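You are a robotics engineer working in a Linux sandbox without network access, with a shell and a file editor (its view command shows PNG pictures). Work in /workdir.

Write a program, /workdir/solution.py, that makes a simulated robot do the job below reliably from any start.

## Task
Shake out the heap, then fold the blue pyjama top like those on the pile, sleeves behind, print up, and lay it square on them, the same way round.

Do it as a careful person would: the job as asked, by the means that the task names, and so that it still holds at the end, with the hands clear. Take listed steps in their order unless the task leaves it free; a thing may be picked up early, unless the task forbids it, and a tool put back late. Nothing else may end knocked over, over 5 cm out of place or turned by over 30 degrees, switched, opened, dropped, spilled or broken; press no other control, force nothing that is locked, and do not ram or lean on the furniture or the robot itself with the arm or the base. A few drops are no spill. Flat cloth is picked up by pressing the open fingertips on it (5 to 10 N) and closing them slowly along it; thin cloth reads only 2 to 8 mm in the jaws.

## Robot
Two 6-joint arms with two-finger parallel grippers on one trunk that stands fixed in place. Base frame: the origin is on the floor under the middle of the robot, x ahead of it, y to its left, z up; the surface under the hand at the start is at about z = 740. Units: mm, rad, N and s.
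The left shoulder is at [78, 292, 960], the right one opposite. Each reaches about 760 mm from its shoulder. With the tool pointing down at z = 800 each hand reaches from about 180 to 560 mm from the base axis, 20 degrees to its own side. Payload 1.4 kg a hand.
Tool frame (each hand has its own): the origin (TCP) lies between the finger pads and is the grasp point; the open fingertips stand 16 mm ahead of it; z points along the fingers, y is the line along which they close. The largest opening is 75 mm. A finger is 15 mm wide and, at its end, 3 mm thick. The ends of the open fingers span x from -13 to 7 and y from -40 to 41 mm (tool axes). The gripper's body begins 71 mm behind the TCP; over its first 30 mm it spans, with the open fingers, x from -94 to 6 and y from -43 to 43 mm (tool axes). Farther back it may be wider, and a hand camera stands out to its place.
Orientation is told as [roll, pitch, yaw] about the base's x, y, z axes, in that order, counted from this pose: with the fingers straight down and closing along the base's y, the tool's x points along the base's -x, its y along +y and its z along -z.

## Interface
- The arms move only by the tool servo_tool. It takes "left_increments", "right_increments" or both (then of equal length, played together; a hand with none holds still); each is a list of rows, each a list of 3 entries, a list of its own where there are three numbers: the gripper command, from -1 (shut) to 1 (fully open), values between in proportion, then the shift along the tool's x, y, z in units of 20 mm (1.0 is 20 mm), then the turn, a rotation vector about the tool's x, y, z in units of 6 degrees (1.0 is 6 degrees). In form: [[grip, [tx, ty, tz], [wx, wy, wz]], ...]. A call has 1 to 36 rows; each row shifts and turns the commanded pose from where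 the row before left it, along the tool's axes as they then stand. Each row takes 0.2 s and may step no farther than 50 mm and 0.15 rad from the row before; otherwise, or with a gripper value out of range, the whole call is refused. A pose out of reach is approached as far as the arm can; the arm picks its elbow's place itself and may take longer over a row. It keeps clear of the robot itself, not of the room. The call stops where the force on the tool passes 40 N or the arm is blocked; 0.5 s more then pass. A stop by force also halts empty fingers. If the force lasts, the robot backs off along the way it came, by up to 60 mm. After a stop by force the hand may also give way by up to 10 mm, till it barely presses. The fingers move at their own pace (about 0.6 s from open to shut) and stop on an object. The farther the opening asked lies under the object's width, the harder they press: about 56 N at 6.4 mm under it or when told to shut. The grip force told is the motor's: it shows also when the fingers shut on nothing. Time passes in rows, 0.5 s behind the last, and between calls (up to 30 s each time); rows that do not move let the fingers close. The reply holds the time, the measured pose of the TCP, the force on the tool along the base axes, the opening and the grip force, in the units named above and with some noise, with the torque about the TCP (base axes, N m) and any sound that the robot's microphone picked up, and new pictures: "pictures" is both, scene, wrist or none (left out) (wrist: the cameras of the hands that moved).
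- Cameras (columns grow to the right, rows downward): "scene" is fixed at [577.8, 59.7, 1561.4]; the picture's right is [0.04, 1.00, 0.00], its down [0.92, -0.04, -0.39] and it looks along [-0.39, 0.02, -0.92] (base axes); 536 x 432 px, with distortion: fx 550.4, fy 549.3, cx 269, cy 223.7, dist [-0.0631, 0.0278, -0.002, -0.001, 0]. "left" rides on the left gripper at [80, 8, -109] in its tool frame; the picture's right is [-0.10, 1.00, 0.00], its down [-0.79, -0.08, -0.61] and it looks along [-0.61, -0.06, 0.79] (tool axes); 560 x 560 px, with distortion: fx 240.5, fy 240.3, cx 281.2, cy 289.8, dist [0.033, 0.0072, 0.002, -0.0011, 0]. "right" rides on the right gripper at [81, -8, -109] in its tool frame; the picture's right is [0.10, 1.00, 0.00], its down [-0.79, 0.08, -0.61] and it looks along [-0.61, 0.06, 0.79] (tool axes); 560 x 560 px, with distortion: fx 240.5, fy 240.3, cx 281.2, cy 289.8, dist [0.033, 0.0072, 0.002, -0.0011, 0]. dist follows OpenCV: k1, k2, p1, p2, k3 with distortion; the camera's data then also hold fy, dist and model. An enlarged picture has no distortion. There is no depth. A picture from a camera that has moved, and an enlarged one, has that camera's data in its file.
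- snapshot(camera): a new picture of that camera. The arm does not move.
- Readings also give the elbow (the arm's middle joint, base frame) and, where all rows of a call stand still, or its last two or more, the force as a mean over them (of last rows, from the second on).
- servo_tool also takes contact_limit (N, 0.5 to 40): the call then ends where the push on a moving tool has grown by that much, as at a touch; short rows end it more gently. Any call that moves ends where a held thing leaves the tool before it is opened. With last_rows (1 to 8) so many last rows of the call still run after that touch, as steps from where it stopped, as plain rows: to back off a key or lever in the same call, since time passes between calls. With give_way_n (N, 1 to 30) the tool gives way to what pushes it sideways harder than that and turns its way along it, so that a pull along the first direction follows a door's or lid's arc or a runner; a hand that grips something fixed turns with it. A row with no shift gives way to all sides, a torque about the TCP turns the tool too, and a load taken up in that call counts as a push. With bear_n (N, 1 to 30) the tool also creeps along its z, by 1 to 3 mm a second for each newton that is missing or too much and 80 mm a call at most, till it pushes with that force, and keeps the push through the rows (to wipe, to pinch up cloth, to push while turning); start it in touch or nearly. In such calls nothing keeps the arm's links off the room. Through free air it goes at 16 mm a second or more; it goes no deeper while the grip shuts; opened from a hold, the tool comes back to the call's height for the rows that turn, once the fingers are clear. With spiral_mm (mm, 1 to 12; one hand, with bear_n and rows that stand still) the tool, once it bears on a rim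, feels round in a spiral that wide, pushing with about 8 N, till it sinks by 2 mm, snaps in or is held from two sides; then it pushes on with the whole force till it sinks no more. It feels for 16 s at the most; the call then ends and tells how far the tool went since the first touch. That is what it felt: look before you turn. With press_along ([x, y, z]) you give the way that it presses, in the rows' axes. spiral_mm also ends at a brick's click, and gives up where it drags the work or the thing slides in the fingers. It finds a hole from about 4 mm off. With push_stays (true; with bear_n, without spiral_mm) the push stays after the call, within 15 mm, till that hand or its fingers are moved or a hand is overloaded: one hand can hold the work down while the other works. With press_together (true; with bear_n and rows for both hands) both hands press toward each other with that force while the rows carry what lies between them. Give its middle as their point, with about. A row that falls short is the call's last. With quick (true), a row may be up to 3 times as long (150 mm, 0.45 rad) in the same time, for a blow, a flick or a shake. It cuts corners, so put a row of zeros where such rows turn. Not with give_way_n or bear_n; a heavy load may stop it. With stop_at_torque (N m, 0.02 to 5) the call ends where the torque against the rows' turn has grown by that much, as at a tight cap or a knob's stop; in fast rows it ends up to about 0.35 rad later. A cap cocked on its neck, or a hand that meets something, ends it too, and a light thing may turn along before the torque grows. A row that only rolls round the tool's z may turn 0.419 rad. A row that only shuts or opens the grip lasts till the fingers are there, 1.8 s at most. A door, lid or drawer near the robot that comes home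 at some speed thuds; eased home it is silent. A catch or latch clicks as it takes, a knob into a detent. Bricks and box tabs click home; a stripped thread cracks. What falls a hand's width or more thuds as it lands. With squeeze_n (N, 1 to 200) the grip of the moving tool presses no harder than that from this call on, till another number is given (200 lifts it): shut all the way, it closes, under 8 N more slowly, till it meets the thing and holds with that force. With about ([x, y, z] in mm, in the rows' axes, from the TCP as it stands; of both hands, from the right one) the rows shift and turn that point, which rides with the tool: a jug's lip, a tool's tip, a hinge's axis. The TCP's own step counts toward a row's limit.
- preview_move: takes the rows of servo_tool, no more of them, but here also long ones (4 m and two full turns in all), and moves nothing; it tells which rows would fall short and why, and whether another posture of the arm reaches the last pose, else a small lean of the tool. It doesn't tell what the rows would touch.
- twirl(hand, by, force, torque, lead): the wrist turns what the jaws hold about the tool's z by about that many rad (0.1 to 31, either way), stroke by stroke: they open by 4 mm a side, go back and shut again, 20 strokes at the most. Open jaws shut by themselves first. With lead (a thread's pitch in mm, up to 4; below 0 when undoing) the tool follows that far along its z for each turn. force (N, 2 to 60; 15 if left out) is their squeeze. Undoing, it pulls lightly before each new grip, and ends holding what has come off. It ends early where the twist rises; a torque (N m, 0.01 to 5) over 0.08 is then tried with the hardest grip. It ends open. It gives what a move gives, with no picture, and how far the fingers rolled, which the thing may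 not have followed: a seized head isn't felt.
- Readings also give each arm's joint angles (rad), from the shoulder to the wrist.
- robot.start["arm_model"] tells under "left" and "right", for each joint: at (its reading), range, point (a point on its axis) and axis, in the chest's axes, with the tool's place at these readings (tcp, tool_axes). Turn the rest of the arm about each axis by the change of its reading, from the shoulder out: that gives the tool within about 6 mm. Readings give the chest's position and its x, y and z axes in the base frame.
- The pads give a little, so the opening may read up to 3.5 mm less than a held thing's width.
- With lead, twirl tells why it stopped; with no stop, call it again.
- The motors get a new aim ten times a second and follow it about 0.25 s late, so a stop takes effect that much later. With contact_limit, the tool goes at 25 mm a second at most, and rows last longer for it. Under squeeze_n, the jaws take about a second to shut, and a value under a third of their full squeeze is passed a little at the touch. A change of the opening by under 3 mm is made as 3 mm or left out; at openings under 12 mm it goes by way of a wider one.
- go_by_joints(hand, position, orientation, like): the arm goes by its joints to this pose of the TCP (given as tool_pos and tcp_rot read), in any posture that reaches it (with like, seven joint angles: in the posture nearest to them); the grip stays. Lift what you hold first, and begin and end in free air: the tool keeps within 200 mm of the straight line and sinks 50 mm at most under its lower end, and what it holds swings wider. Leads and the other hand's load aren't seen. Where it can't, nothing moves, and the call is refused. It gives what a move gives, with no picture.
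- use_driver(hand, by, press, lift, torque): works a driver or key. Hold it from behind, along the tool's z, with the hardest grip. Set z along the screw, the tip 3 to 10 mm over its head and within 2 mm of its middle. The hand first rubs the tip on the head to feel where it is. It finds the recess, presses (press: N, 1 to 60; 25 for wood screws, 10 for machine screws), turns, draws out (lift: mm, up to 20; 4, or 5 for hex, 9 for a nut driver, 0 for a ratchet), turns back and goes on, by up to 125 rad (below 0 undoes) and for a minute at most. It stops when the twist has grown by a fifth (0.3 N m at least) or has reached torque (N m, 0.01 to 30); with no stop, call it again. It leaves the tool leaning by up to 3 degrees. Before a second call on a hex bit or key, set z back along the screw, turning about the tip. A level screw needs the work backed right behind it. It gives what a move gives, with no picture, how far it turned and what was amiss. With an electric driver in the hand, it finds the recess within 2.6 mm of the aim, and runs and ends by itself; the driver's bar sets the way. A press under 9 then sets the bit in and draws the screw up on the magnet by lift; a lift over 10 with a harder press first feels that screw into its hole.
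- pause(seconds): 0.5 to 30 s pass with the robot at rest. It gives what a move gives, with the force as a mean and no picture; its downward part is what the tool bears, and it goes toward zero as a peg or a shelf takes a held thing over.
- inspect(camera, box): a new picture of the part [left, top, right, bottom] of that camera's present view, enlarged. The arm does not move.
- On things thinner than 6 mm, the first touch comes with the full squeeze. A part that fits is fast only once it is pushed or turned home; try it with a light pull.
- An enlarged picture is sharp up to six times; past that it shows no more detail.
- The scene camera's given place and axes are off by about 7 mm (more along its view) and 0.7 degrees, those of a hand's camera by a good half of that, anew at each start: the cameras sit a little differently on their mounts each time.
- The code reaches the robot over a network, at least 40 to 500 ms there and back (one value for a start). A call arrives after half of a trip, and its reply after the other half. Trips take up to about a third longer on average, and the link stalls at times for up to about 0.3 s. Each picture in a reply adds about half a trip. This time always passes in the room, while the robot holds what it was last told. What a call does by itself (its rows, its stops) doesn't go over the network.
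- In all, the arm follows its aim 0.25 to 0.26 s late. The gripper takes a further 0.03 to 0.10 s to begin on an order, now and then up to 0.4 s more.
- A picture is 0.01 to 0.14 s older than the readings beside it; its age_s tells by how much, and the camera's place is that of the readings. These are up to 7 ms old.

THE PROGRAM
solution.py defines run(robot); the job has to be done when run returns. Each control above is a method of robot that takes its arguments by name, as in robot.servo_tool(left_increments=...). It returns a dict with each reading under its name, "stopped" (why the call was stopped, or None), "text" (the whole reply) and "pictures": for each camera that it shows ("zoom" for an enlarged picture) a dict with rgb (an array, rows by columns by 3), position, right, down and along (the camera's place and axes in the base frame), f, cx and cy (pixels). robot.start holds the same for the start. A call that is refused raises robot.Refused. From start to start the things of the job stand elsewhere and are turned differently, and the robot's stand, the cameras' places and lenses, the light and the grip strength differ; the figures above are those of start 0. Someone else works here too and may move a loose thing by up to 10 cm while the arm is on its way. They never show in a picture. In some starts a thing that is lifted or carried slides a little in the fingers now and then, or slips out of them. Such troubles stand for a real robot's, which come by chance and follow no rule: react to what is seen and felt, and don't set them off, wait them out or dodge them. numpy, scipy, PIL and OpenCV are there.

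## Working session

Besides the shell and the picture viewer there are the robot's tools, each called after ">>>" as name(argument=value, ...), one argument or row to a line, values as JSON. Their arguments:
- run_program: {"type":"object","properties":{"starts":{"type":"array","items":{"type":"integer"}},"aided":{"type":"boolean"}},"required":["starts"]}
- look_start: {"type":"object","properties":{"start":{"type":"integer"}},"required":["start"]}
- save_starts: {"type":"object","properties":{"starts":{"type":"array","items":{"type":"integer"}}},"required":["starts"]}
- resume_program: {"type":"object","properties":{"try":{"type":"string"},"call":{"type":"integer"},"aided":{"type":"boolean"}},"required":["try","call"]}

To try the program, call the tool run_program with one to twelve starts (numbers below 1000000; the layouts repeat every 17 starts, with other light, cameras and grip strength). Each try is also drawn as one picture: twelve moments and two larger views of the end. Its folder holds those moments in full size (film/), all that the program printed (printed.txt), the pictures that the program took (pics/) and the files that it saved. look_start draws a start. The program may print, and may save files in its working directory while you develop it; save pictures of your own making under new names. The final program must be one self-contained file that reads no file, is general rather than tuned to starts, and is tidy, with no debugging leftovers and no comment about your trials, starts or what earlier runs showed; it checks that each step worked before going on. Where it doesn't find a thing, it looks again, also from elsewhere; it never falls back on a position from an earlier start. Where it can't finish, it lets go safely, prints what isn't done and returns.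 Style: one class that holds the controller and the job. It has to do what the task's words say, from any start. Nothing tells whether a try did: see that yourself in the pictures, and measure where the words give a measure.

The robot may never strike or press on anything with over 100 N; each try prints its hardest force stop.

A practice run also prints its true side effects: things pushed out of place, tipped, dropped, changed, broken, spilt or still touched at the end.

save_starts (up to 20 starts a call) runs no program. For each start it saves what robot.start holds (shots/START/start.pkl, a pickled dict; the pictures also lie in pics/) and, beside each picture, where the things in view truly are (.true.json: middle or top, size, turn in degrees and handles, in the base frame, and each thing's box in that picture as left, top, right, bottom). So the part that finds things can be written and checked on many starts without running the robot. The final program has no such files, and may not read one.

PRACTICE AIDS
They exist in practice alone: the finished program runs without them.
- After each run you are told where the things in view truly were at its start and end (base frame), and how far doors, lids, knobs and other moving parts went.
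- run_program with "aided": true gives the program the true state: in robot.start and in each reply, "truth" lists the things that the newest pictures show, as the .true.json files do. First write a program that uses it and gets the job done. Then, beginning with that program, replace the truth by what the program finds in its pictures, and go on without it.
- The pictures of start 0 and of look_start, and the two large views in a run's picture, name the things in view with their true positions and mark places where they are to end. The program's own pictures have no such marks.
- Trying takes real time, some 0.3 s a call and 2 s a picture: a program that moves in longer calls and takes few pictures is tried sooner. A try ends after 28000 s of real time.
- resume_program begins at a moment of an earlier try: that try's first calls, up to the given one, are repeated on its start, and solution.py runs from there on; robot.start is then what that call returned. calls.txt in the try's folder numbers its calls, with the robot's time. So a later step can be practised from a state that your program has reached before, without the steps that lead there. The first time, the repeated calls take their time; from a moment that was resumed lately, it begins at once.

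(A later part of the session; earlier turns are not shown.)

```bash
cd /workdir; cat dev/g_pile.py dev/f_room.py
```

```text
    # ------------------------------------------------------------------ pile

    def draw_pile(self, pile, goal):
        """Presses the right hand's open fingertips on the pile and slides it round the arm's base toward a frame."""
        base = ARM_BASE["right"][:2]
        first, last = pile.origin - base, goal.origin - base
        swing = wrap(bearing(last) - bearing(first))
        grip = pile.st(pile.origin - np.clip(np.linalg.norm(first) - 520, 0, 85) * unit(bearing(first)))
        twist = swing + np.clip(wrap(goal.heading - pile.heading - swing), -125, 125) * (0.6 if np.linalg.norm(first) > 650 else 1)
        way = []
        for share in np.linspace(0, 1, int(np.linalg.norm(last - first) / 70 + abs(twist) / 40) + 2):
            radius = np.linalg.norm(first) * (1 - share) + np.linalg.norm(last) * share
            radius += max(370 - radius, 0) * np.sin(np.pi * share)
            frame = Frame(base + radius * unit(bearing(first) + swing * share), pile.heading + twist * share)
            heading = bearing(first) + (swing - twist) * (0.1 if np.linalg.norm(first) > 650 else 0.3) + twist * share
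            cost, poses = self.arranged({"right": at_height(frame.xy(*grip), PILE_Z)}, {"right": attitude(heading, 0)},
                                        {"right": way[-1][1] if way else attitude(heading, 20)}, twist=3, level=0.02)
            if np.isinf(cost):
                break
            way.append(poses["right"])
        if len(way) < 2:
            raise Unfinished("the pile is out of reach")
        self.opening["right"] = 75.0
        if not self.travel({"right": raised(way[0], 50)}):
            return
        self.move({"right": raised(way[0], 5)}, step=25, settle=1)
        give = np.sum((way[0][0][:2] - base) ** 2) / ARM_STIFFNESS
        lag = np.clip(self.pose("right")[0][2] - way[0][0][2] - 5, -8, 8)
        self.move({"right": raised(way[0], -PRESS(give) - lag)}, step=15, settle=1)
        start, sunk = self.pose("right")[0], self.aim("right")[0][2] - way[0][0][2]
        if self.move({"right": [raised(pose, sunk) for pose in way[1:]]}, step=DRAW_STEP, settle=1):
            short = (way[-1][0] - way[0][0]) - (self.pose("right")[0] - start)
            self.move({"right": (self.aim("right")[0] + at_height(short, 0), way[-1][1])}, step=DRAW_STEP, settle=1)
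        position, rotation = self.pose("right")
        self.move({"right": [(at_height(position, self.aim("right")[0][2]), rotation), (position + UP * 70, rotation)]}, step=30)

    def fetch_pile(self):
        """Slides the pile to where both hands reach it, and gives its frame."""
        pile = self.see_pile(self.pile)
        for _ in range(4):
            self.pile = pile
            if np.linalg.norm(pile.origin - self.pile_at.origin) < 40 and abs(wrap(pile.heading - self.pile_at.heading)) < 21:
                return pile
            self.draw_pile(pile, self.pile_at)
            pile = self.see_pile(self.pile_at)
        raise Unfinished("the pile does not come within reach of both hands")

    def pushes(self, states, kinds):
        """For piles (x, y, heading) and pushes on a side (offsets along it, slants, lengths): the piles after them,
        the fingertips' first and last places, the mean bearings into the side, and whether the arm can do them.
        """
        side, offset, slant, length = (part.ravel() for part in np.meshgrid(np.arange(4), *kinds))
        normal = states[0, 2] + 90 * side
        arm = (PILE_HALF[side % 2] + 2)[:, None] * unit(normal) + (offset * PILE_HALF[1 - side % 2])[:, None] * unit(normal + 90)
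        lever, first = np.linalg.norm(arm, axis=1), states[:, None, :2] - arm
        last = first + length[:, None] * unit(normal + slant)
        # The fingertips stick to the side, and the pile swings out ahead of them against the table's friction.
        before = np.radians(wrap(bearing(arm) - normal - slant))
        after = 2 * np.arctan(np.tan(before / 2) * np.exp(length * lever / (PILE_GYRATION ** 2 + lever ** 2)))
        turned = np.degrees(after - before)
        middle = last + lever[:, None] * unit(normal + slant + np.degrees(after))
        fits = (np.abs(slant - turned) < 36) & (np.abs(turned) < 40)
        fits = fits & (self.on_table(middle) > np.minimum(75, self.on_table(states[:, None, :2]) + 1))
        for point in (first - 40 * unit(normal), last):
            radial = point - ARM_BASE["right"][:2]
            radius = np.linalg.norm(radial, axis=2)
            outward = (radial * unit(normal)).sum(axis=2) / radius
            fits &= (radius < np.minimum(595 + 140 * outward, 650)) & (radius > 220 + 30 * outward)
            fits &= (off_platform(point - 30 * unit(normal)) > 12) & (self.on_table(point) > 10)
            for back in (0, 120):
                fits &= self.off_walls(point - back * unit(normal) + 45 * radial / radius[..., None]) > 55
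        return np.dstack([middle, states[:, 2:] + turned]), first, last, normal + turned / 2, fits

    def misplacement(self, states):
        """How bad it is to leave piles (x, y, heading) as they lie, in pushes."""
        off = np.linalg.norm(states[..., :2] - self.home.origin, axis=-1)
        return np.minimum((off / 14) ** 2 + (wrap(states[..., 2] - self.home.heading) / 8) ** 2, 60)

    def push_costs(self, near):
        """A function that tells for piles (x, y, heading) near one about how many pushes it takes to bring them home."""
        home = np.array([*self.home.origin, self.home.heading])
        here = np.array([*near[:2], home[2] + wrap(near[2] - home[2])])
        cell, border = np.array([20.0, 20.0, 7.5]), np.array([8, 8, 5])
        low = np.floor(np.minimum(here - home, 0) / cell) - border
        shape = (np.ceil(np.maximum(here - home, 0) / cell) + border - low + 1).astype(int)
        states = home + (np.moveaxis(np.indices(shape), 0, -1) + low) * cell

        def indices(states):
            return np.moveaxis(np.dstack([states[..., :2] - home[:2], wrap(states[..., 2] - home[2])]) / cell - low, -1, 0)

        targets = []
        for layer in states.transpose(2, 0, 1, 3):
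            outcomes, *_, fits = self.pushes(layer.reshape(-1, 3), ([-0.75, -0.4, 0, 0.4, 0.75], [-20, 0, 20], [40, 90, 160]))
            targets.append(np.ravel_multi_index(indices(outcomes).round().astype(int), shape, mode="clip").astype(np.int32) * fits)
        staying = costs = self.misplacement(states)
        for _ in range(12):
            likely = ndimage.gaussian_filter(costs, 0.5, mode="constant", cval=60.0)
            moving = np.stack([likely.ravel()[layer].min(axis=1) for layer in targets], axis=1).reshape(shape)
            costs = np.minimum(staying, 1 + moving)
        return lambda states: np.minimum(self.misplacement(states) + 0.5,
                                         ndimage.map_coordinates(likely, indices(states), order=1, cval=60.0))

    def push_way(self, first, last, normal):
        """Poses for a push with the shut fingers, whose faces lean back from what lies above their tips, or None."""
        poses, count = [], int(np.linalg.norm(last - first) / 32) + 2
        for point in [first - 40 * unit(normal), first - 20 * unit(normal), *np.linspace(first, last, count)]:
            outward = azimuth("right", point)
            slant = (FINGER_SLANTS @ unit(normal - outward)).max()
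            wish = attitude(normal, PUSH_LEAN + slant, outward - normal)
            cost, found = self.arranged({"right": at_height(point, PUSH_Z)}, {"right": wish},
                                        {"right": poses[-1][1] if poses else wish}, twist=30, lean=8, rises=(0,) if poses else (0, 90))
            pose = found["right"]
            edges = np.c_[np.tan(np.radians(FINGER_SLANTS)), np.ones(4)] @ pose[1].T
            centres = spheres("right", pose, joints_for("right", pose))[:, :2]
            if (np.isinf(cost) or (edges[:, :2] @ unit(normal) / edges[:, 2]).max() > 0.03
                    or (self.off_walls(centres) - SPHERE_RADIUS).min() < -12):
                return None
            poses.append(pose)
        return poses

    def push_pile(self, way):
        """Moves the shut fingertips along a way, kept clear of the table and low enough to meet the lowest garment."""
        self.opening["right"] = 0.0
        if self.travel({"right": raised(way[0], 90)}) and self.move({"right": raised(way[0], 2)}, step=25, settle=1):
            lag, heights = np.zeros(3), []
            for position, rotation in way[1:] + way[-1:]:
                if not self.move({"right": (position - lag, rotation)}, step=PUSH_STEP):
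                    break
                off = self.pose("right")[0] - position
                lag = np.clip(lag + off * (0.5, 0.5, 0.9 if off[2] < 0 else 0.7), -16, 16)
                heights.append(round(off[2]))
            self.note("heights", heights)
        self.last_push = [tips_of(way[0]), tips_of(way[2]), tips_of(way[-1]), tips_of(self.pose("right")), way[-1][1]]
        position, rotation = self.pose("right")
        self.move({"right": [(position + (way[0][0] - way[2][0]) * 0.6 + UP * rise, rotation) for rise in (15, 100)]}, step=30)
        self.opening["right"] = 75.0

    def next_push(self, pile):
        """The best push for the pile, as the hand's way and the frame that it leads to; None if none is worth it."""
        state = np.array([[*pile.origin, pile.heading]])
        outcomes, firsts, lasts, normals, fits = self.pushes(
            state, (np.linspace(-0.75, 0.75, 11), np.linspace(-24, 24, 9), [15, 25, 40, 60, 90, 125, 160]))
        values = np.where(fits, 1 + self.pushes_home(outcomes), np.inf)[0]
        best = values.reshape(44, -1).argmin(axis=1) + np.arange(0, len(values), len(values) // 44)
        for index in best[np.argsort(values[best])]:
            way = values[index] < self.misplacement(state)[0] and self.push_way(firsts[0, index], lasts[0, index], normals[index])
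            if way:
                return way, Frame(outcomes[0, index], outcomes[0, index, 2])
        return None

    def return_pile(self, covered):
        """Pushes the pile back to where it lay."""
        self.pile = self.see_pile(self.pile, covered)
        for _ in range(16):
            self.note("pile at", self.pile.origin, round(self.pile.heading), "off", self.home.st(self.pile.origin), round(wrap(self.pile.heading - self.home.heading)))
            push = self.next_push(self.pile)
            if push is None:
                break
            self.note("push to", push[1].origin, round(push[1].heading))
            self.push_pile(push[0])
            self.pile = self.see_pile(push[1], covered)
        off, turned = np.linalg.norm(self.pile.origin - self.home.origin), abs(wrap(self.pile.heading - self.home.heading))
        if off > 40 or turned > 24:
            raise Unfinished("the pile is %d mm and %d degrees from where it lay" % (off, turned))

    # ------------------------------------------------------------------ room

    def survey(self):
        """Calibrates the cameras, and finds the heap, the pile and the table; gives the heap's outline."""
        views = [self.view_of(hand, self.reply["pictures"][hand]) for hand in HANDS]
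        for left, right in SURVEY:
            self.travel({"left": radial_pose("left", *left), "right": radial_pose("right", *right)}, pictures="wrist")
            views += [self.view_of(hand, self.reply["pictures"][hand]) for hand in HANDS]
        self.calibrate(views)
        views = [self.locate(view) for view in views]
        self.home = self.pile = self.see_pile(Frame(next(self.search(views, "upper", PILE_Z, ["right"])), 0))
        outline = self.find_top(views[2:])
        self.find_table(views, np.array([self.home.origin, self.cells_of(outline).mean(axis=0)]))
        return outline

    def search(self, views, name, z, hands):
        """Gives the middles of a mask's patches within reach of hands: first those in views, then looking round."""
        grid = Frame((0, 0), 0, (-400, 900), (-1150, 1000), 5.0)
        near = np.any([np.linalg.norm(grid.points(z) - ARM_BASE[hand], axis=2) < 850 for hand in hands], axis=0)
        for left, right in ((0, -95), (45, -50), (-30, 0), (None, None)):
            for patch in self.patches(views, grid, [z], name):
                if 6000 < patch.sum() * grid.cell ** 2 < 160000 and near[patch].mean() > 0.7:
                    yield grid.cells(patch).mean(axis=0)
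            if left is not None:
                views = self.pictures_from({"left": radial_pose("left", 240, left, 1130, 18),
                                            "right": radial_pose("right", 240, right, 1130, 12)})
        raise Unfinished("the %s is not to be seen" % ("blue top" if name == "top" else "pile"))

    def find_top(self, views, z=TABLE_Z + 4):
        """The outline (grid, mask, z, name) of the blue top; looks again until the views show all of it."""
        for back in (260, 340, 180):
            grid = Frame(next(self.search(views, "top", z, HANDS)), 0)
            mask = self.silhouette(views, grid, z)
            seen = np.any([self.on_grid(view, grid, z)[0] for view in views], axis=0)
            if mask.any() and seen[ndimage.binary_dilation(mask, iterations=3)].mean() > 0.995:
                break
            views = self.look(grid.origin, back)
        self.views = views
        return grid, mask, z, "top"

    @staticmethod
    def cells_of(outline):
        return outline[0].xy(*outline[0].cells(outline[1]).T)

    def pile_in(self, view, frame, covered):
        """The pile's frame (toward the collars) near a guessed one, or None if a view doesn't show enough of it."""
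        name, heights, half = (("pile", (TABLE_Z + 10, PILE_Z + 18), (110, 92)) if covered else
                               ("upper", (PILE_Z - 12, PILE_Z - 2), (104, 85)))
        for shift, twist in ((120, 44 if covered else 90), (20, 16)):
            score, frame = self.match(view, name, heights, box_pattern(half), frame, shift, twist)
        grid = frame.grid((-100, 100), (-80, 80))
        moon = grid.cells(self.on_grid(view, grid, heights[1], "moon")[1])
        self.note("pile score", round(float(score), 2), len(moon))
        if score < 0.55 or len(moon) < 100:
            return None
        frame = frame.moved(0, 0, 180 * (moon[:, 0].mean() > 0))
        return Frame(frame.origin, wrap(frame.heading))

    def see_pile(self, guess, covered=False, hand="right"):
        """The pile's frame, seen from above; looks again, and then round the table, if it isn't near a guess."""
        view = self.look_down(guess.origin, hand)
        others = self.search([view], "top" if covered else "upper", PILE_Z, [hand])
        while not (found := self.pile_in(view, guess, covered)):
            guess = Frame(next(others), guess.heading)
            view = self.look_down(guess.origin, hand)
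        return found

    def find_table(self, views, things):
        """Finds the table's edges as the nearest sharp lines along the room's axes beyond things that lie on it."""
        ends = []
        for view in views:
            rays = np.stack(view["lines"][:2], axis=1) @ view["rotation"].T
            rays = rays[(rays[..., 2] < -0.2).all(axis=1) & (view["lines"][2] > 30)]
            points = view["position"] - rays / rays[..., 2:] * (view["position"][2] - TABLE_Z)
            shares = np.linspace(0.1, 0.9, 9)[:, None]
            u, v = self.project(view, points[:, :1] * shares + points[:, 1:] * (1 - shares))
            step = cv2.morphologyEx(cv2.GaussianBlur(view["rgb"].mean(axis=2), (0, 0), 1), cv2.MORPH_GRADIENT, np.ones((5, 5)))
            ends.append(points[np.median(ndimage.map_coordinates(step, [v, u], order=1), axis=1) > 0.05, :, :2])
        ends = np.concatenate(ends)
        ends = ends[np.linalg.norm(ends[:, :, None] - things, axis=3).max(axis=1).min(axis=1) > 260]
        self.table = []
        for heading in self.room_yaw + np.arange(4) * 90:
            outward, along = Frame((0, 0), heading).st(ends).transpose(2, 1, 0)
            inside = Frame((0, 0), heading).st(things)
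            keep = (np.ptp(outward, axis=0) < 0.05 * np.ptp(along, axis=0)) & (outward[0] > inside[:, 0].max() + 90)
            lengths = np.ptp(np.clip(along, inside[:, 1].min() - 130, inside[:, 1].max() + 130), axis=0)[keep]
            offsets = outward.mean(axis=0)[keep]
            edges = offsets[(np.abs(offsets[:, None] - offsets) < 12) @ lengths > 250]
            self.table.append((unit(heading), np.median(edges[edges < edges.min() + 20]) if len(edges) else inside[:, 0].max() + 150))

    def on_table(self, xy):
        """How far points lie inside the table's edges."""
        return np.min([edge - xy @ outward for outward, edge in self.table], axis=0)

    def off_walls(self, xy):
        """How far points lie from the table's edges that face away from the robot; a wall may stand there."""
        return np.min([edge - xy @ outward for outward, edge in self.table if edge > 0], axis=0)

    @staticmethod
    def off_pile(xy, origin, heading):
        """How far points lie outside a pile at a place."""
        along, across = ((np.abs(((xy - origin) * unit(heading + turned)).sum(axis=-1))) for turned in (0, 90))
        return np.maximum(along - PILE_HALF[0], across - PILE_HALF[1])

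    def places(self, usual, cloth, reaches, avoid=None):
        """Places near the usual one (x, y, heading) for a step, best first: costs, origins, headings and cloth points.

        The cloth points (s, t) are to lie on the table and off the pile to avoid. reaches gives, for each hand, points
        (s, t) with the farthest they may be from its base and the nearest they may be to the platform.
        """
        x, y, twist = np.mgrid[-150:211:15, -390:391:15, -30:31:5].reshape(3, -1)
        origins = np.c_[x, y] + usual[:2]
        headings = usual[2] + twist + np.mean([azimuth(hand, origins) - azimuth(hand, usual[:2]) for hand in HANDS], axis=0)

        def placed(points):
            points = np.array(points, float)[:, None]
            return origins + points[..., :1] * unit(headings) + points[..., 1:2] * unit(headings + 90)

        cloth = placed(cloth)
        excess = [(10 - self.on_table(cloth)) / 15]
        if avoid:
            excess.append((40 - self.off_pile(cloth, avoid.origin, avoid.heading)) / 10)
        for hand, points in reaches.items():
            farthest, nearest = np.array(points).T[2:, :, None]
            excess += [(np.linalg.norm(placed(points) - ARM_BASE[hand][:2], axis=2) - farthest) / 8,
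                       (nearest - off_platform(placed(points))) / 6]
        costs = (np.hypot(x, y) / 100) ** 2 + (twist / 12) ** 2 + (np.maximum(np.concatenate(excess), 0) ** 2).sum(axis=0)
        best = np.arange(0, len(costs), 13) + costs.reshape(-1, 13).argmin(axis=1)
        best = best[np.argsort(costs[best])[:400]]
        return costs[best], origins[best], headings[best], cloth[:, best]

    def plan_layout(self):
        """Chooses where the top is spread, where it is folded in half, and where the pile takes it."""
        def both_sides(points):
            return [(s, side * t) for s, t in points for side in (1, -1)]

        reaches = {hand: [(s - 500, side * t, farthest, nearest) for s, t, farthest, nearest in
                          [(660, 250, 720, 0), (345, 250, 650, 45), (620, 135, 640, 0), (715, 135, 750, 0), (312, 135, 650, 45)]]
                   for hand, side in zip(HANDS, (1, -1))}
        _, origins, headings, _ = self.places((500, -10, 0), both_sides([(-190, 155), (-110, 215), (70, 200), (200, 55)]),
                                              reaches, self.home)
        self.spread_at = Frame(origins[0], headings[0]).moved(-500, 0)
        start = HALF_LAY[0][0] - 114
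        reaches = {"left": [(-104, 140, 640, 45), (start, 140, 740, 0), (-92, -94, 610, 80)],
                   "right": [(-104, -140, 640, 60), (start, -140, 740, 0), (58, -94, 610, 80)]}
        cloth = both_sides([(-114, 160), (-50, 190), (10, 200), (60, 160), (90, 110), (114, 55), (114, 0), (-114, 80)])
        costs, origins, headings, cloth = self.places((530, 126, -55), cloth, reaches, self.home)
        reaches = {"left": [(-80, -90, 650, 75), (-80, 103, 740, 0)], "right": [(75, -90, 640, 75), (0, 0, 570, 110)]}
        pile_costs, piles, pile_headings, _ = self.places((480, -210, -60), both_sides([PILE_HALF, -PILE_HALF]), reaches)
        self.pushes_home = self.push_costs((480, -210, -60))
        pile_costs = pile_costs + 0.7 * self.pushes_home(np.c_[piles, pile_headings][None])[0]
        clear = self.off_pile(cloth[:, :, None], piles, pile_headings).min(axis=0)
        costs = costs[:, None] + pile_costs + (np.maximum(45 - clear, 0) / 6) ** 2
        half, pile = np.unravel_index(costs.argmin(), costs.shape)
        self.halve_at = Frame(origins[half], headings[half]).moved(-114, 0)
        self.pile_at = Frame(piles[pile], pile_headings[pile])
```

```bash
cd /workdir; cat dev/h_job.py dev/e_hand.py
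```

```text
    # ------------------------------------------------------------------- job

    def see_top(self, guess, s, z):
        """The top's outline from above a guessed frame's place s, and its own frame if its print shows (at height z)."""
        outline = self.find_top(self.look(guess.xy(s, 0)), (TABLE_Z + 2 + z) / 2)
        frames = [frame for frame in (self.print_frame(view, guess, z) for view in self.views) if frame]
        if not frames:
            return outline, None
        heading = bearing(sum(unit(frame.heading) for frame in frames))
        return outline, Frame(np.mean([frame.xy(*MOON) for frame in frames], axis=0), heading).moved(*-MOON)

    def far_ends(self, outline):
        """The two points of an outline that lie farthest apart, the left one first."""
        hull = cv2.convexHull(self.cells_of(outline).astype(np.float32))[:, 0]
        apart = np.linalg.norm(hull[:, None] - hull, axis=2)
        ends = hull[list(np.unravel_index(apart.argmax(), apart.shape))].astype(float)
        return ends[np.argsort(-self.spread_at.st(ends)[:, 1])]

    def cuff_grasps(self, outline):
        """Grasps at the outline's far ends; an end that its hand cannot reach is first drawn closer by the other."""
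        for _ in range(3):
            ends = self.far_ends(outline)
            axis = bearing(ends[0] - ends[1])
            points = {hand: at_height(Frame(end, axis).xy(*inset), TABLE_Z + 3) for hand, end, inset in zip(HANDS, ends, CUFF_INSETS)}
            grasps = self.grasps_at(points, {hand: axis + CUFF_CLOSING for hand in HANDS}, 20)
            if grasps:
                return grasps, outline
            far, near = sorted(HANDS, key=lambda hand: -np.linalg.norm((points[hand] - ARM_BASE[hand])[:2]))
            self.park(far)
            self.pinch(self.grasps_at({near: points[far]}, {near: axis + CUFF_CLOSING}, 30), outline, 30, hover=120)
            goal = points[far][:2] + 110 * unit(bearing(self.spread_at.xy(470, 130 if far == "left" else -130) - points[far][:2]))
            self.carry(self.ways_through([({near: points[far] + UP * 25}, 15), ({near: at_height(goal, TABLE_Z + 14)}, 15)], twist=40), step=25)
            self.let_go([near], rise=110)
            outline = self.find_top(self.look(ends.mean(axis=0)))
        raise Setback("the top cannot be reached as it lies")

    def shake_out(self, outline):
        """Lifts the top by its cuffs, stretches and shakes it, and lays it on its front with the hem far and free."""
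        self.pinch(*self.cuff_grasps(outline), CUFF_OPENING, hover=120, force=6)
        frame, spins = self.spread_at, (0, CUFF_SPIN)
        self.carry({hand: raised(self.aim(hand), 120) for hand in HANDS})
        self.carry(self.pair(frame, [(450, 260, 30)], 350, 15, spins), by_joints=True)
        for width in (420, 460, 500):
            self.carry(self.pair(frame, [(440, 350, 35)], width, 15, spins), settle=1)
            if width - self.hands_apart() > 22:
                break
        width = min(width, self.hands_apart() + 10)
        self.shake(80, 2)
        self.carry(self.pair(frame, CUFF_LAY[:1], width, 15, spins), step=35, settle=2)
        self.carry(self.pair(frame, CUFF_LAY[1:], width, 15, spins), step=38)
        self.let_go(opening=30)
        return self.find_top(self.look(frame.xy(450, 0)))

    def spread(self, outline):
        """Lifts the top by the corners of its hem and lays it flat on its back; gives its outline and frame."""
        frame = self.spread_at
        cells = frame.st(self.cells_of(outline))
        cells = cells[cells[:, 0] > cells[:, 0].max() - 110]
        corners = np.array([cells[np.argmax(cells @ (1, 0.8 * side))] for side in (1, -1)])
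        hem = Frame(frame.xy(*corners.mean(axis=0)), frame.heading + bearing(corners[0] - corners[1]) - 90)
        width = np.linalg.norm(corners[0] - corners[1])
        self.note("hem", corners.tolist(), width)
        if not 270 < width < 340:
            raise Setback("the hem does not lie free")
        points = self.abreast(hem, [(-HEM_INSET[0], 2, 0)], width - 2 * HEM_INSET[1])[0][0]
        self.pinch(self.grasps_at(points, {hand: hem.heading + HEM_CLOSING for hand in HANDS}, 25), outline, HEM_OPENING, force=6)
        width = self.hands_apart() + HEM_TAUT
        self.carry(self.ways_through(self.abreast(frame, [(560, 150, 30), (460, 400, 45)], width - 20), heading=frame.heading, twist=25))
        self.carry(self.ways_through(self.abreast(frame, [(460, 480, 55)], width), heading=frame.heading, twist=25), settle=1)
        self.note("hem width", round(width), round(self.hands_apart()))
        self.shake(80, 2)
        self.lay(self.ways_through(self.abreast(frame, HEM_LAY, width), heading=frame.heading, twist=25), 4)
        outline, top = self.see_top(frame.moved(HEM_LAY[0][0], 0, 180), 200, TABLE_Z + 6)
        if top is None:
            raise Setback("the print does not show")
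        return outline, top

    def lay(self, ways, rest):
        """Carries the top to the start of ways, lets it come to rest, lays it along them and lets go."""
        self.carry({hand: way[0] for hand, way in ways.items()}, step=35, settle=rest)
        self.carry({hand: way[1:] for hand, way in ways.items()}, step=30, settle=1)
        self.let_go()

    def halve(self, outline, top):
        """Lifts the flat top by its sides at half its length, and lays it down with the lower half behind."""
        cells = top.st(self.cells_of(outline))
        sides = np.array([np.percentile(cells[np.abs(cells[:, 0] - s) < 6, 1], (0, 100)) for s in (250, 280, 310)]).mean(axis=0)
        middle = top.moved(HALF_LENGTH, sides.mean(), 180 + MID_SKEW)
        self.note("FLAT", round(top.heading), "s", cells[:, 0].min().round(), cells[:, 0].max().round(), "sides", sides)
        points = self.abreast(middle, [(0, 2, 0)], np.ptp(sides) - 2 * MID_INSET)[0][0]
        self.pinch(self.grasps_at(points, {hand: middle.heading for hand in HANDS}, 25), outline, MID_OPENING,
                   mark=(top, TABLE_Z + 6, top.heading))
        width = self.hands_apart() + MID_TAUT
        self.carry(self.ways_through(self.abreast(middle, [(0, 100, 15), (0, 200, 25), (0, 290, 30)], width), twist=25), step=40)
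        self.shake(40, 1)
        self.note("mid width", round(np.ptp(sides) - 2 * MID_INSET), round(width), round(self.hands_apart()))
        self.lay(self.ways_through(self.abreast(self.halve_at, HALF_LAY, width), wrap(self.halve_at.heading - middle.heading), twist=25), 3)

    def see_half(self):
        """The halved top's outline, its frame, its print's frame and its length from the collar to the fold."""
        guess = self.halve_at.moved(228, 0, 180)
        outline, printed = self.see_top(guess, 120, TABLE_Z + 14)
        if printed is None:
            raise Setback("the print does not show")
        cells, across = printed.st(self.cells_of(outline)), np.arange(-90, 91, 10)
        slope, length = np.polyfit(across, [cells[np.abs(cells[:, 1] - t) < 5, 0].max(initial=0) for t in across], 1)
        top = printed.moved(*MOON, -np.degrees(np.arctan(slope)) / 2).moved(*-MOON)
        cells = top.st(self.cells_of(outline))
        self.note("HALF L", round(length), "skew", round(np.degrees(np.arctan(slope)), 1), "packet", cells.min(axis=0).round(), cells.max(axis=0).round())
        return outline, top, printed, length

    def pile_offsets(self, pile, outline):
        """Where each hand, above its place at the end of the lay, sees the pile, relative to where it was seen."""
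        points = self.abreast(pile.moved(0, 0, 90), [(-40, 130, 0)], 165, PILE_Z)[0][0]
        poses = self.grasps_at(points, {hand: pile.heading + 90 for hand in HANDS}, 25, floor=PILE_Z)
        if poses is None:
            raise Unfinished("the pile is out of reach of both hands")
        self.opening = {hand: 75.0 for hand in HANDS}
        fits = [self.outline_shift(view, outline, pile.origin, 80) for view in self.pictures_from(poses)]
        self.note("pile offsets", [(pile.st(pile.origin + shift).round(), round(match, 2)) for shift, match in fits])
        return {hand: at_height(shift * (match > 0.8) * OFFSET_GAIN, 0) for hand, (shift, match) in zip(HANDS, fits)}

    def fold_onto_pile(self, pile, offsets):
        """Lifts the halved top along one side's fold, so that this sleeve hangs behind, and lays it on the pile over the other."""
        outline, top, printed, length = self.see_half()
        cells = top.st(self.cells_of(outline))
        # The pinch at the shoulder has to catch the hem below it too.
        ends = {"right": np.clip(2 * length - 416, 26, 50) + SHOULDER_INSET,
                "left": cells[np.abs(cells[:, 1] - SIDE_FOLD) < 6, 0].max() - FOLD_INSET}
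        points = {hand: at_height(top.xy(ends[hand], SIDE_FOLD), TABLE_Z + 3) for hand in HANDS}
        self.pinch(self.grasps_at(points, {hand: top.heading + 90 for hand in HANDS}), outline, LINE_OPENING, spread=30,
                   mark=(printed, TABLE_Z + 14, top.heading + 90))
        middle, width = (ends["left"] + ends["right"]) / 2, self.hands_apart() + LINE_TAUT
        line = top.moved(middle, SIDE_FOLD, -90)
        self.carry(self.ways_through(self.abreast(line, [(5, 60, 10), (30, 200, 20), (40, 340, 30)], width), twist=25), step=40)
        across = pile.moved(length / 2 - middle + LAY_FORWARD, 0, 90)
        self.carry(self.ways_through(self.abreast(across, [(-90, 345, 30)], width, PILE_Z), wrap(across.heading - line.heading), twist=25), settle=2)
        self.note("line width", ends, round(width), round(self.hands_apart()))
        stations = [({hand: point + offsets[hand] for hand, point in points.items()}, tilt)
                    for points, tilt in self.abreast(across, PILE_LAY, width, PILE_Z)]
        self.carry(self.ways_through(stations, heading=across.heading, twist=25), step=25, settle=1)
        self.jaws(HANDS, 25)
        self.move({hand: backed(self.aim(hand), 30) for hand in HANDS}, step=20)
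        self.move(self.ways_through([({hand: tips_of(self.aim(hand)) + at_height(30 * unit(across.heading + side * 90), 70)
                                       for hand, side in zip(HANDS, (1, -1))}, 10)], twist=40), step=30)

    def inspect_result(self, pile):
        """How far the folded top's edges (fold, collar, and both sides) lie outside those of the pile."""
        self.park("left")
        view, grid = self.look_down(pile.origin), pile.grid((-220, 220), (-220, 220))
        self.views = [view]
        cells = grid.cells((self.patches([view], grid, (PILE_Z + 6, PILE_Z + 20), "top") + [np.ones(grid.shape, bool)])[0])
        self.note("RESULT", cells.min(axis=0), cells.max(axis=0), "area", len(cells) * 4)

    def work(self):
        outline = self.survey()
        self.plan_layout()
        self.halve(*self.spread(self.shake_out(outline)))
        self.park("left")
        pile, outline = self.fetch_pile()
        self.fold_onto_pile(pile, self.pile_offsets(pile, outline))
        self.inspect_result(pile)
        self.return_pile(True)
        self.park("right")

    # ---------------------------------------------------------------- grasps

    def grasps_at(self, points, closings, twist=15.0, tilt=5.0, floor=TABLE_Z):
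        """Poses with level fingertips at points that close about along bearings (None: any), or None."""
        choices = []
        for hand, point in points.items():
            outward = azimuth(hand, point)
            off = 0.0 if closings[hand] is None else wrap(closings[hand] - 90 - outward, 180)
            offs = [off] + ([off - np.sign(off) * 180] if abs(off) > 60 else [])
            choices.append([(attitude(outward + off, tilt), attitude(outward + off / 2, 20)) for off in offs])
        options = [self.arranged(points, *({hand: own[part] for hand, own in zip(points, choice)} for part in (0, 1)),
                                 twist=twist, level=0.04, floor=floor, rises=(0, 50))
                   for choice in itertools.product(*choices)]
        cost, poses = min(options, key=lambda option: option[0])
        return poses if np.isfinite(cost) else None

    def ways_through(self, stations, turned=0.0, heading=None, twist=15.0):
        """Poses through stations ({hand: fingertip point}, tilt) for hands that turn their load by so many degrees.

        The fingers lean toward the heading, or away from the arm's base.
        """
        last = {hand: self.aim(hand)[1] for hand in stations[0][0]}
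        closings = {hand: bearing(rotation[:, 1]) + turned for hand, rotation in last.items()}
        ways = {hand: [] for hand in last}
        for points, tilt in stations:
            toward = {hand: azimuth(hand, point) if heading is None else heading for hand, point in points.items()}
            wishes = {hand: attitude(toward[hand], tilt, closings[hand] - 90 - toward[hand]) for hand in points}
            cost, poses = self.arranged(points, wishes, last, twist=twist)
            if np.isinf(cost):
                raise Unfinished("the arms cannot carry the top along its way %s" % points)
            for hand, pose in poses.items():
                ways[hand].append(pose)
                last[hand] = pose[1]
        return ways

    def close_view(self, hand):
        view = self.view_of(hand, self.reply["pictures"][hand])
        view["position"], view["rotation"] = self.camera_pose(view, self.wrist_error[hand], self.mount_error[hand])
        return view

    def corrections(self, grasps, outline, spread, mark):
        """From hands above their grasps: by how much each has to shift to meet the outline, and the print, as planned."""
        shifts = {}
        for hand in grasps:
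            view, point = self.close_view(hand), tips_of(grasps[hand])
            shift, match = self.outline_shift(view, outline, point, spread)
            if match < 0.55:
                raise Setback("the top no longer lies as it was seen")
            slant = (point - view["position"])[:2] / (view["position"][2] - point[2])
            shifts[hand] = shift - slant * (slant @ shift) / (slant @ slant + 0.5) if match > 0.8 else np.zeros(2)
            seen = mark and self.print_frame(view, mark[0], mark[1], 30, 10)
            if seen:
                along, moved = unit(mark[2]), seen.xy(*MOON) - mark[0].xy(*MOON)
                shifts[hand] += along * np.clip(along @ (moved - shifts[hand]), -25, 25)
                self.note("mark", moved, round(wrap(seen.heading - mark[0].heading), 1))
            self.note("shift", hand, shift, shifts[hand], round(match, 2))
        return shifts

    def press_and_close(self, grasps, opening, force):
        """Lowers the open fingertips on cloth, presses, and closes them along it."""
        if not self.move({hand: (position + at_height(-16 * rotation[:2, 2], 22), rotation)
                          for hand, (position, rotation) in grasps.items()}, step=30, settle=2):
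            return
        paths = {}
        for hand in grasps:
            position, rotation = self.aim(hand)
            aim = position + at_height(0.7 * np.clip(position - self.pose(hand)[0], -12, 12), -22)
            paths[hand] = [(aim - UP * sink, rotation, opening) for sink in (-4, 6, 12, 12)]
        if not self.play(paths):
            return
        for hand in grasps:
            position, rotation = self.aim(hand)
            give = np.sum((position - ARM_BASE[hand])[:2] ** 2) / ARM_STIFFNESS
            aim = at_height(position, self.pose(hand)[0][2] - np.clip(force * give, 9, 30))
            paths[hand] = [(aim, rotation, opening * share) for share in (1, 1, 0)]
        self.play(paths)

    def pinch(self, grasps, outline, opening, hover=70.0, force=7.0, spread=22, mark=None):
        """Pinches up cloth with each hand, after a close look at it; a hand that misses tries again, wider and harder.

        mark is the garment's frame, the print's height and the bearing along which the print places the hands.
        """
        if grasps is None:
            raise Setback("the top cannot be reached as it lies")
        missing = grasps
        for attempt in range(3):
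            for hand in missing:
                self.opening[hand] = opening + 8 * attempt
            if self.travel({hand: raised(pose, hover) for hand, pose in missing.items()}, pictures="wrist"):
                if attempt == 0:
                    shifts = self.corrections(grasps, outline, spread, mark)
                    missing = {hand: (pose[0] + at_height(shifts[hand], 0), pose[1]) for hand, pose in grasps.items()}
                self.press_and_close(missing, opening + 8 * attempt, force + 1.5 * attempt)
            missing = {hand: pose for hand, pose in missing.items() if not self.holds(hand)}
            if not missing:
                return
            self.note("missed", list(missing))
            self.jaws(missing, opening)
        raise Setback("a pinch finds no cloth")

    def carry(self, ways, **options):
        """Moves hands that hold cloth, and checks that they still do."""
        done = self.move(ways, **options)
        if not all(self.holds(hand) for hand in ways):
            raise Setback("the cloth slipped out of a hand")
        if not done:
            raise Setback("an arm was stopped")

    def hands_apart(self):
        return np.linalg.norm(np.subtract(*(tips_of(self.pose(hand)) for hand in HANDS))[:2])

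    def let_go(self, hands=HANDS, opening=26.0, rise=70.0):
        self.jaws(hands, opening)
        self.move(self.ways_through([({hand: tips_of(self.aim(hand)) + UP * rise for hand in hands}, 10)], twist=40))

    def shake(self, stroke, times):
        aims = {hand: self.aim(hand) for hand in HANDS}
        self.play({hand: [(position - UP * share * stroke, rotation, 0.0) for share in [1, 0] * times]
                   for hand, (position, rotation) in aims.items()}, quick=True)

    @staticmethod
    def abreast(frame, stations, width, floor=TABLE_Z):
        """Stations of both hands side by side, from (s, height over the floor, tilt) in a frame."""
        return [({hand: at_height(frame.xy(s, side * width / 2), floor + height) for hand, side in zip(HANDS, (1, -1))}, tilt)
                for s, height, tilt in stations]

    def pair(self, frame, stations, width, toe_in, spins=(0, 0)):
        """Poses of both hands abreast that lean along a frame's heading, turned toward each other by toe_in."""
        return {hand: [self.eased(hand, on_tips(points[hand], attitude(frame.heading - side * toe_in, tilt, spin)))
                       for points, tilt in self.abreast(frame, stations, width)]
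                for hand, side, spin in zip(HANDS, (1, -1), spins)}
```

```bash
cd /workdir; cat dev/d_map.py dev/z_dev.py dev/exp10.py dev/exp11.py dev/mk.sh; cat tmp/trk.py
```

```text
    @staticmethod
    def colours(view):
        """Masks of a picture, by name: the blue top, the pile, its top garment, the print's moon and the robot's parts."""
        def filled(mask):
            return ndimage.binary_fill_holes(cv2.morphologyEx(mask.astype(np.uint8), cv2.MORPH_CLOSE, np.ones((3, 3))))

        if "masks" not in view:
            rgb = cv2.GaussianBlur(view["rgb"], (0, 0), 0.7)
            red, green, blue = rgb.transpose(2, 0, 1)
            ground = (blue > 1.45 * red + 0.015) & (blue > 1.15 * green)
            coloured = rgb.max(axis=2) > 1.5 * rgb.min(axis=2) + 0.03
            top, moon = filled(ground), (red > 1.4 * blue + 0.02) & (green > 0.75 * red) & (green < red)
            dark = ~top & ~coloured & (rgb.max(axis=2) < 0.4)
            dark = cv2.dilate(cv2.morphologyEx(dark.astype(np.uint8), cv2.MORPH_OPEN, np.ones((4, 4))), np.ones((7, 7))) > 0
            enclosed = cv2.morphologyEx((ground | dark).astype(np.uint8), cv2.MORPH_CLOSE, np.ones((21, 21))) > 0
            view["masks"] = dict(top=top, pile=filled(coloured | ground), upper=filled(red > 1.9 * blue + 0.02) & ~top, moon=moon,
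                                 print=moon | enclosed & (red > 0.75 * blue) & ~dark, clear=~dark)
        return view["masks"]

    def on_grid(self, view, grid, z, *names):
        """Which cells of a grid at height z a view shows, and which of them lie in the named masks."""
        masks, (u, v) = self.colours(view), self.project(view, grid.points(z))
        return [cv2.remap(masks["clear"].astype(np.uint8), u, v, cv2.INTER_NEAREST) > 0] + [
            cv2.remap(masks[name].astype(np.float32), u, v, cv2.INTER_LINEAR, borderMode=cv2.BORDER_REPLICATE) > 0.5
            for name in names]

    def outline_shift(self, view, outline, point, spread):
        """How far an outline (grid, mask, z, name) lies off near a point in a close view, and how well it then fits."""
        grid, mask, z, name = outline
        patch = Frame(point, 0, *[(-2 * spread, 2 * spread)] * 2, 1.0)
        seen, blue = self.on_grid(view, patch, z, name)
        wider = Frame(point, 0, *[(-2 * spread - 24, 2 * spread + 24)] * 2, 1.0)
        cells = (grid.st(wider.points(z)) - (grid.s[0], grid.t[0])) / grid.cell
        known = ndimage.map_coordinates(mask.astype(np.float32), cells.transpose(2, 0, 1), order=1)
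        weight = seen * np.exp(-np.add.outer(patch.s ** 2, patch.t ** 2) / (2 * spread ** 2))
        if weight.sum() < 300:
            return np.zeros(2), 1.0
        match = cv2.matchTemplate(2 * known - 1, (weight * (2 * blue - 1) / weight.sum()).astype(np.float32), cv2.TM_CCORR)
        shifts = np.stack(np.meshgrid(*[np.arange(24, -25, -1.0)] * 2, indexing="ij"), axis=-1)
        best = np.unravel_index(np.argmax(match - 3.3e-3 / spread * (shifts ** 2).sum(axis=2)), match.shape)
        return shifts[best], float(match[best])

    def patches(self, views, grid, heights, name):
        """The patches of a grid that lie in a mask at each height and in each view that shows them, largest first."""
        inside, outside = np.zeros(grid.shape, bool), np.zeros(grid.shape, bool)
        for view, z in itertools.product(views, heights):
            seen, within = self.on_grid(view, grid, z, name)
            inside |= seen & within
            outside |= seen & ~within
        labels = ndimage.label(ndimage.binary_opening(inside & ~outside))[0]
        order = np.argsort(-np.bincount(labels.ravel())[1:])[:6]
        return [ndimage.binary_fill_holes(labels == index + 1) for index in order]

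    def silhouette(self, views, grid, z):
        """The cells of a grid at height z that the blue top covers."""
        return (self.patches(views, grid, [z], "top") + [np.zeros(grid.shape, bool)])[0]

    def match(self, view, name, heights, pattern, guess, shift, twist):
        """How well a pattern fits a mask at all of some heights near a guessed frame, and the frame where it fits best."""
        half = len(pattern) // 2
        grid = guess.grid(*[(-shift - 2 * half, shift + 2 * half + 1)] * 2)
        seen, inside = np.all([self.on_grid(view, grid, z, name) for z in heights], axis=0)
        picture = cv2.GaussianBlur((seen * (2.0 * inside - 1)).astype(np.float32), (0, 0), 0.8)
        turned = (cv2.warpAffine(pattern, cv2.getRotationMatrix2D((half, half), angle, 1), pattern.shape)
                  for angle in range(-twist, twist + 1, 2))
        fits = np.array([cv2.matchTemplate(picture, weights, cv2.TM_CCORR) for weights in turned])
        peak = np.maximum(fits - fits.max() + 0.06, 0)
        labels = ndimage.label(peak)[0]
        angle, s, t = ndimage.center_of_mass(peak * (labels == labels.flat[fits.argmax()]))
        return fits.max(), guess.moved(grid.cell * s - shift, grid.cell * t - shift, 2 * angle - twist)

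    def print_frame(self, view, guess, z, shift=120, twist=30):
        """The garment's frame near a guess, from its print at height z, or None if the view doesn't show enough of it."""
        score, frame = self.match(view, "print", [z], print_pattern(), guess.moved(*MOON), shift, twist)
        return frame.moved(*-MOON) if score > 0.2 else None

    def pictures_from(self, poses):
        self.travel(poses, pictures="wrist")
        return [self.locate(self.view_of(hand, self.reply["pictures"][hand])) for hand in poses]

    def look(self, centre, back=260.0, height=1110.0):
        """The views of both hands' cameras from where they overlook a place."""
        radii = {hand: np.clip(np.linalg.norm(centre - ARM_BASE[hand][:2]) - back, 200, 420) for hand in HANDS}
        return self.pictures_from({hand: radial_pose(hand, radii[hand], azimuth(hand, centre), height, 27) for hand in HANDS})

    def look_down(self, centre, hand="right", height=1120.0):
        """The view of one hand's camera from as nearly above a place as its arm gets."""
        radius, outward = np.linalg.norm(centre - ARM_BASE[hand][:2]), azimuth(hand, centre)
        for back in range(20, 600, 20):
            rotation = attitude(outward, np.degrees(np.arctan2(back, height - PILE_Z)) - 14)
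            pose = at_height(centre - back * unit(outward), height) - rotation @ CAMERA, rotation
            if back > radius - 250 or self.strains({hand: pose})[0].max() < 4:
                return self.pictures_from({hand: pose})[0]
        raise Unfinished("a place is too far away to be seen")


import os, time, pickle
np.set_printoptions(precision=1, suppress=True, linewidth=200, legacy='1.25')
KNOWN = ['t', 'chest position', 'chest axes', 'stops so far'] + [h + '_' + k for h in HANDS for k in ('tool_pos', 'tcp_rot', 'ft_force', 'moment', 'finger_gap', 'gripper_force', 'joint angles', 'elbow', 'mean force')]
class Dev(TopFolder):
    def __init__(s, robot):
        s.logf = open('log.txt', 'w'); s.t0 = time.time(); s.nd = 0; s.seen = {}; s.track = []
        s.N = int(os.getcwd().split('start')[-1].split('_')[0])
        super().__init__(robot)
    def log(s, *a):
        s.logf.write(' '.join(str(x) for x in a) + '\n'); s.logf.flush()
    note = log
    def play(s, paths, **kw):
        ok = super().play(paths, **kw); L = s.reply
        for t in L.get('truth', []): s.seen[next((k for k in ('blue', 'orange', 'green') if k in t['name']), 'x')] = t
        if len(next(iter(paths.values()))) <= 36:
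            s.log('t %.1f real %d' % (L['t'], time.time() - s.t0), [l for l in L['text'].split('\n') if l.split(':')[0] not in KNOWN and 'joints allow' not in l] or '',
              *['| %s %s e%s F%s g%s' % (h[0], np.round(p[-1][0]).astype(int), np.round(s.pose(h)[0] - p[-1][0]).astype(int), np.round(L[h+'_ft_force']).astype(int), L[h+'_finger_gap']) for h, p in paths.items()])
        return ok
    def dump(s, name, views, F, **extra):
        s.nd += 1; views = [dict({k: x for k, x in v.items() if k != 'masks'}, rgb=v['rgb'].astype(np.float16)) for v in views]
        state = {k: (('F', v.origin, v.heading) if isinstance(v, Frame) else v) for k, v in s.__dict__.items() if k not in ('robot', 'logf', 'reply', 'views', 'down', 'pushes_home')}
        pickle.dump(dict(state=state, views=views, truth=dict(s.seen), frame=(F.origin, F.heading), **extra), open('%02d_%s.pkl' % (s.nd, name), 'wb'))
    def true(s, key='orange'):
        t = s.seen.get(key); return t and Frame(t['centre'], t['yaw'] + 90)
    def shake_out(s, *a):
        r = super().shake_out(*a); s.dump('flap', s.views, s.spread_at); return r
    def see_top(s, guess, at, z):
        O, F = super().see_top(guess, at, z); s.dump('flat' if at > 150 else 'hem', s.views, F or guess); t = s.seen.get('blue')
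        if t and F: s.log('TRUE neck', F.st(np.array(t['neck'])).round(), 'own', F.st(np.array(t['own_corners'])).round().astype(int).tolist(), 'top', t['top_z'])
        return O, F
    def look_down(s, *a, **k):
        s.down = super().look_down(*a, **k); return s.down
    def see_pile(s, near, covered=False, hand='right'):
        try: Q = super().see_pile(near, covered, hand)
        except Unfinished: s.dump('pile', [s.down] if hasattr(s, 'down') else [], near.moved(114.5, 0, 180)); raise
        T, G = s.true(), s.true('green'); s.dump('push' if covered else 'pile', [s.down], (T or Q).moved(114.5, 0, 180))
        if T and G: s.log('PILE', hand, 'true', T.origin, T.heading, 'seen', T.st(Q.origin), round(wrap(Q.heading - T.heading)), 'green', T.st(G.origin), G.heading - T.heading)
        if covered: s.score('score')
        if T and G: s.track.append((getattr(s, 'last_push', None), np.r_[T.origin, T.heading], np.r_[G.origin, G.heading], np.r_[Q.origin, Q.heading])); s.last_push = None; pickle.dump(s.track, open('track.pkl', 'wb'))
        return Q
    def score(s, tag):
        t, Q = s.seen.get('blue'), s.true()
        if t and Q: s.log(tag, 'corners', Q.st(np.array(t['corners'])).round().astype(int).tolist(), 'neck', Q.st(np.array(t['neck'])).round(), 'top', t['top_z'], 'own', Q.st(np.array(t['own_corners'])).round().astype(int).tolist())
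    def inspect_result(s, pile):
        r = super().inspect_result(pile); s.dump('end', s.views, pile.moved(114.5, 0, 180)); s.score('SCORE'); return r
    def plan_layout(s):
        super().plan_layout(); s.log('LAYOUT', *[(F.origin.round(), round(F.heading)) for F in (s.home, s.spread_at.moved(500, 0), s.halve_at.moved(114, 0), s.pile_at)], [int(t[1]) for t in s.table])
def run(robot):
    s = Exp(robot); V = VAR.get(s.N, {}); s.log(s.N, V); globals().update(V)
    try: s.work()
    except Exception as e:
        import traceback; s.log('EXC', repr(e)[:200], [(f.name, f.lineno) for f in traceback.extract_tb(e.__traceback__)])
class Exp(Dev): pass
X = dict(HEM_INSET=(18, 20), HEM_CLOSING=0, HEM_OPENING=32)
DRAG = dict(HALF_LAY=[(335, 245, 50), (305, 205, 45), (180, 140, 35), (60, 55, 25), (10, 12, 20)])
HARD = dict(PRESS=lambda give: 38)
VAR = {3: {}, 5: X, 11: DRAG, 14: dict(X, **DRAG), 15: HARD, 8: dict(X, **HARD), 13: dict(DRAG, **HARD), 6: dict(X, **DRAG, **HARD), 2: {}, 7: X, 16: {}, 9: {}, 1: {}, 4: {}}
class Exp(Dev):
    def work(s):
        s.survey(); s.plan_layout(); s.park('left')
        s.pile_at = Frame(s.pile_at.origin + (0, -30), s.pile_at.heading)
        s.fetch_pile(); s.return_pile(False); s.park('right')
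V = lambda l, d: dict(PUSH_LEAN=l, PUSH_Z=d)
VAR = {3: V(14, 751), 4: V(8, 751), 5: V(14, 751), 6: V(20, 751), 8: V(14, 751), 10: V(20, 753), 11: V(14, 753), 14: V(8, 753), 2: V(14, 751), 7: V(14, 751), 16: V(14, 751), 1: V(14, 751)}
#!/bin/bash
cd /workdir; cat dev/[a-y]_*.py dev/z_dev.py dev/$1.py > solution.py; python3 -c "import ast;ast.parse(open('solution.py').read())"
exec(open('/workdir/dev/off.py').read())
for f in sorted(glob.glob(f'runs/{sys.argv[1]}_start*/track.pkl')):
    T=pickle.load(open(f,'rb')); print(f)
    for (_,o0,g0,q0),(p,o1,g1,q1) in zip(T,T[1:]):
        if p is None: continue
        a,b,c,e,R=p; n=(b-a)[:2]; n/=np.linalg.norm(n); G0,G1,O0,O1=[Frame(x,x[2]) for x in (g0,g1,o0,o1)]
        if np.linalg.norm(g1-g0)<3: continue
        ed=R@[[0,0.4],[0,0],[1,1]]; lean=np.degrees(np.arctan(n@ed[:2]/-ed[2]))
        sh=np.r_[G1.st(o1[:2])-G0.st(o0[:2]),wrap(o1[2]-g1[2]-o0[2]+g0[2])]
        print('  r%3d first'%np.linalg.norm(b[:2]-(60,-300)),G0.st(b).round(),'end',G1.st(e).round(),'z %.0f'%e[2],'lean',lean.round(),'len %.0f'%np.linalg.norm(e-b),'turn %.0f'%wrap(g1[2]-g0[2]),'o0',np.r_[G0.st(o0[:2]),wrap(o0[2]-g0[2])].round(),'shear',sh.round(),'***' if np.abs(sh).max()>5 else '')
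```

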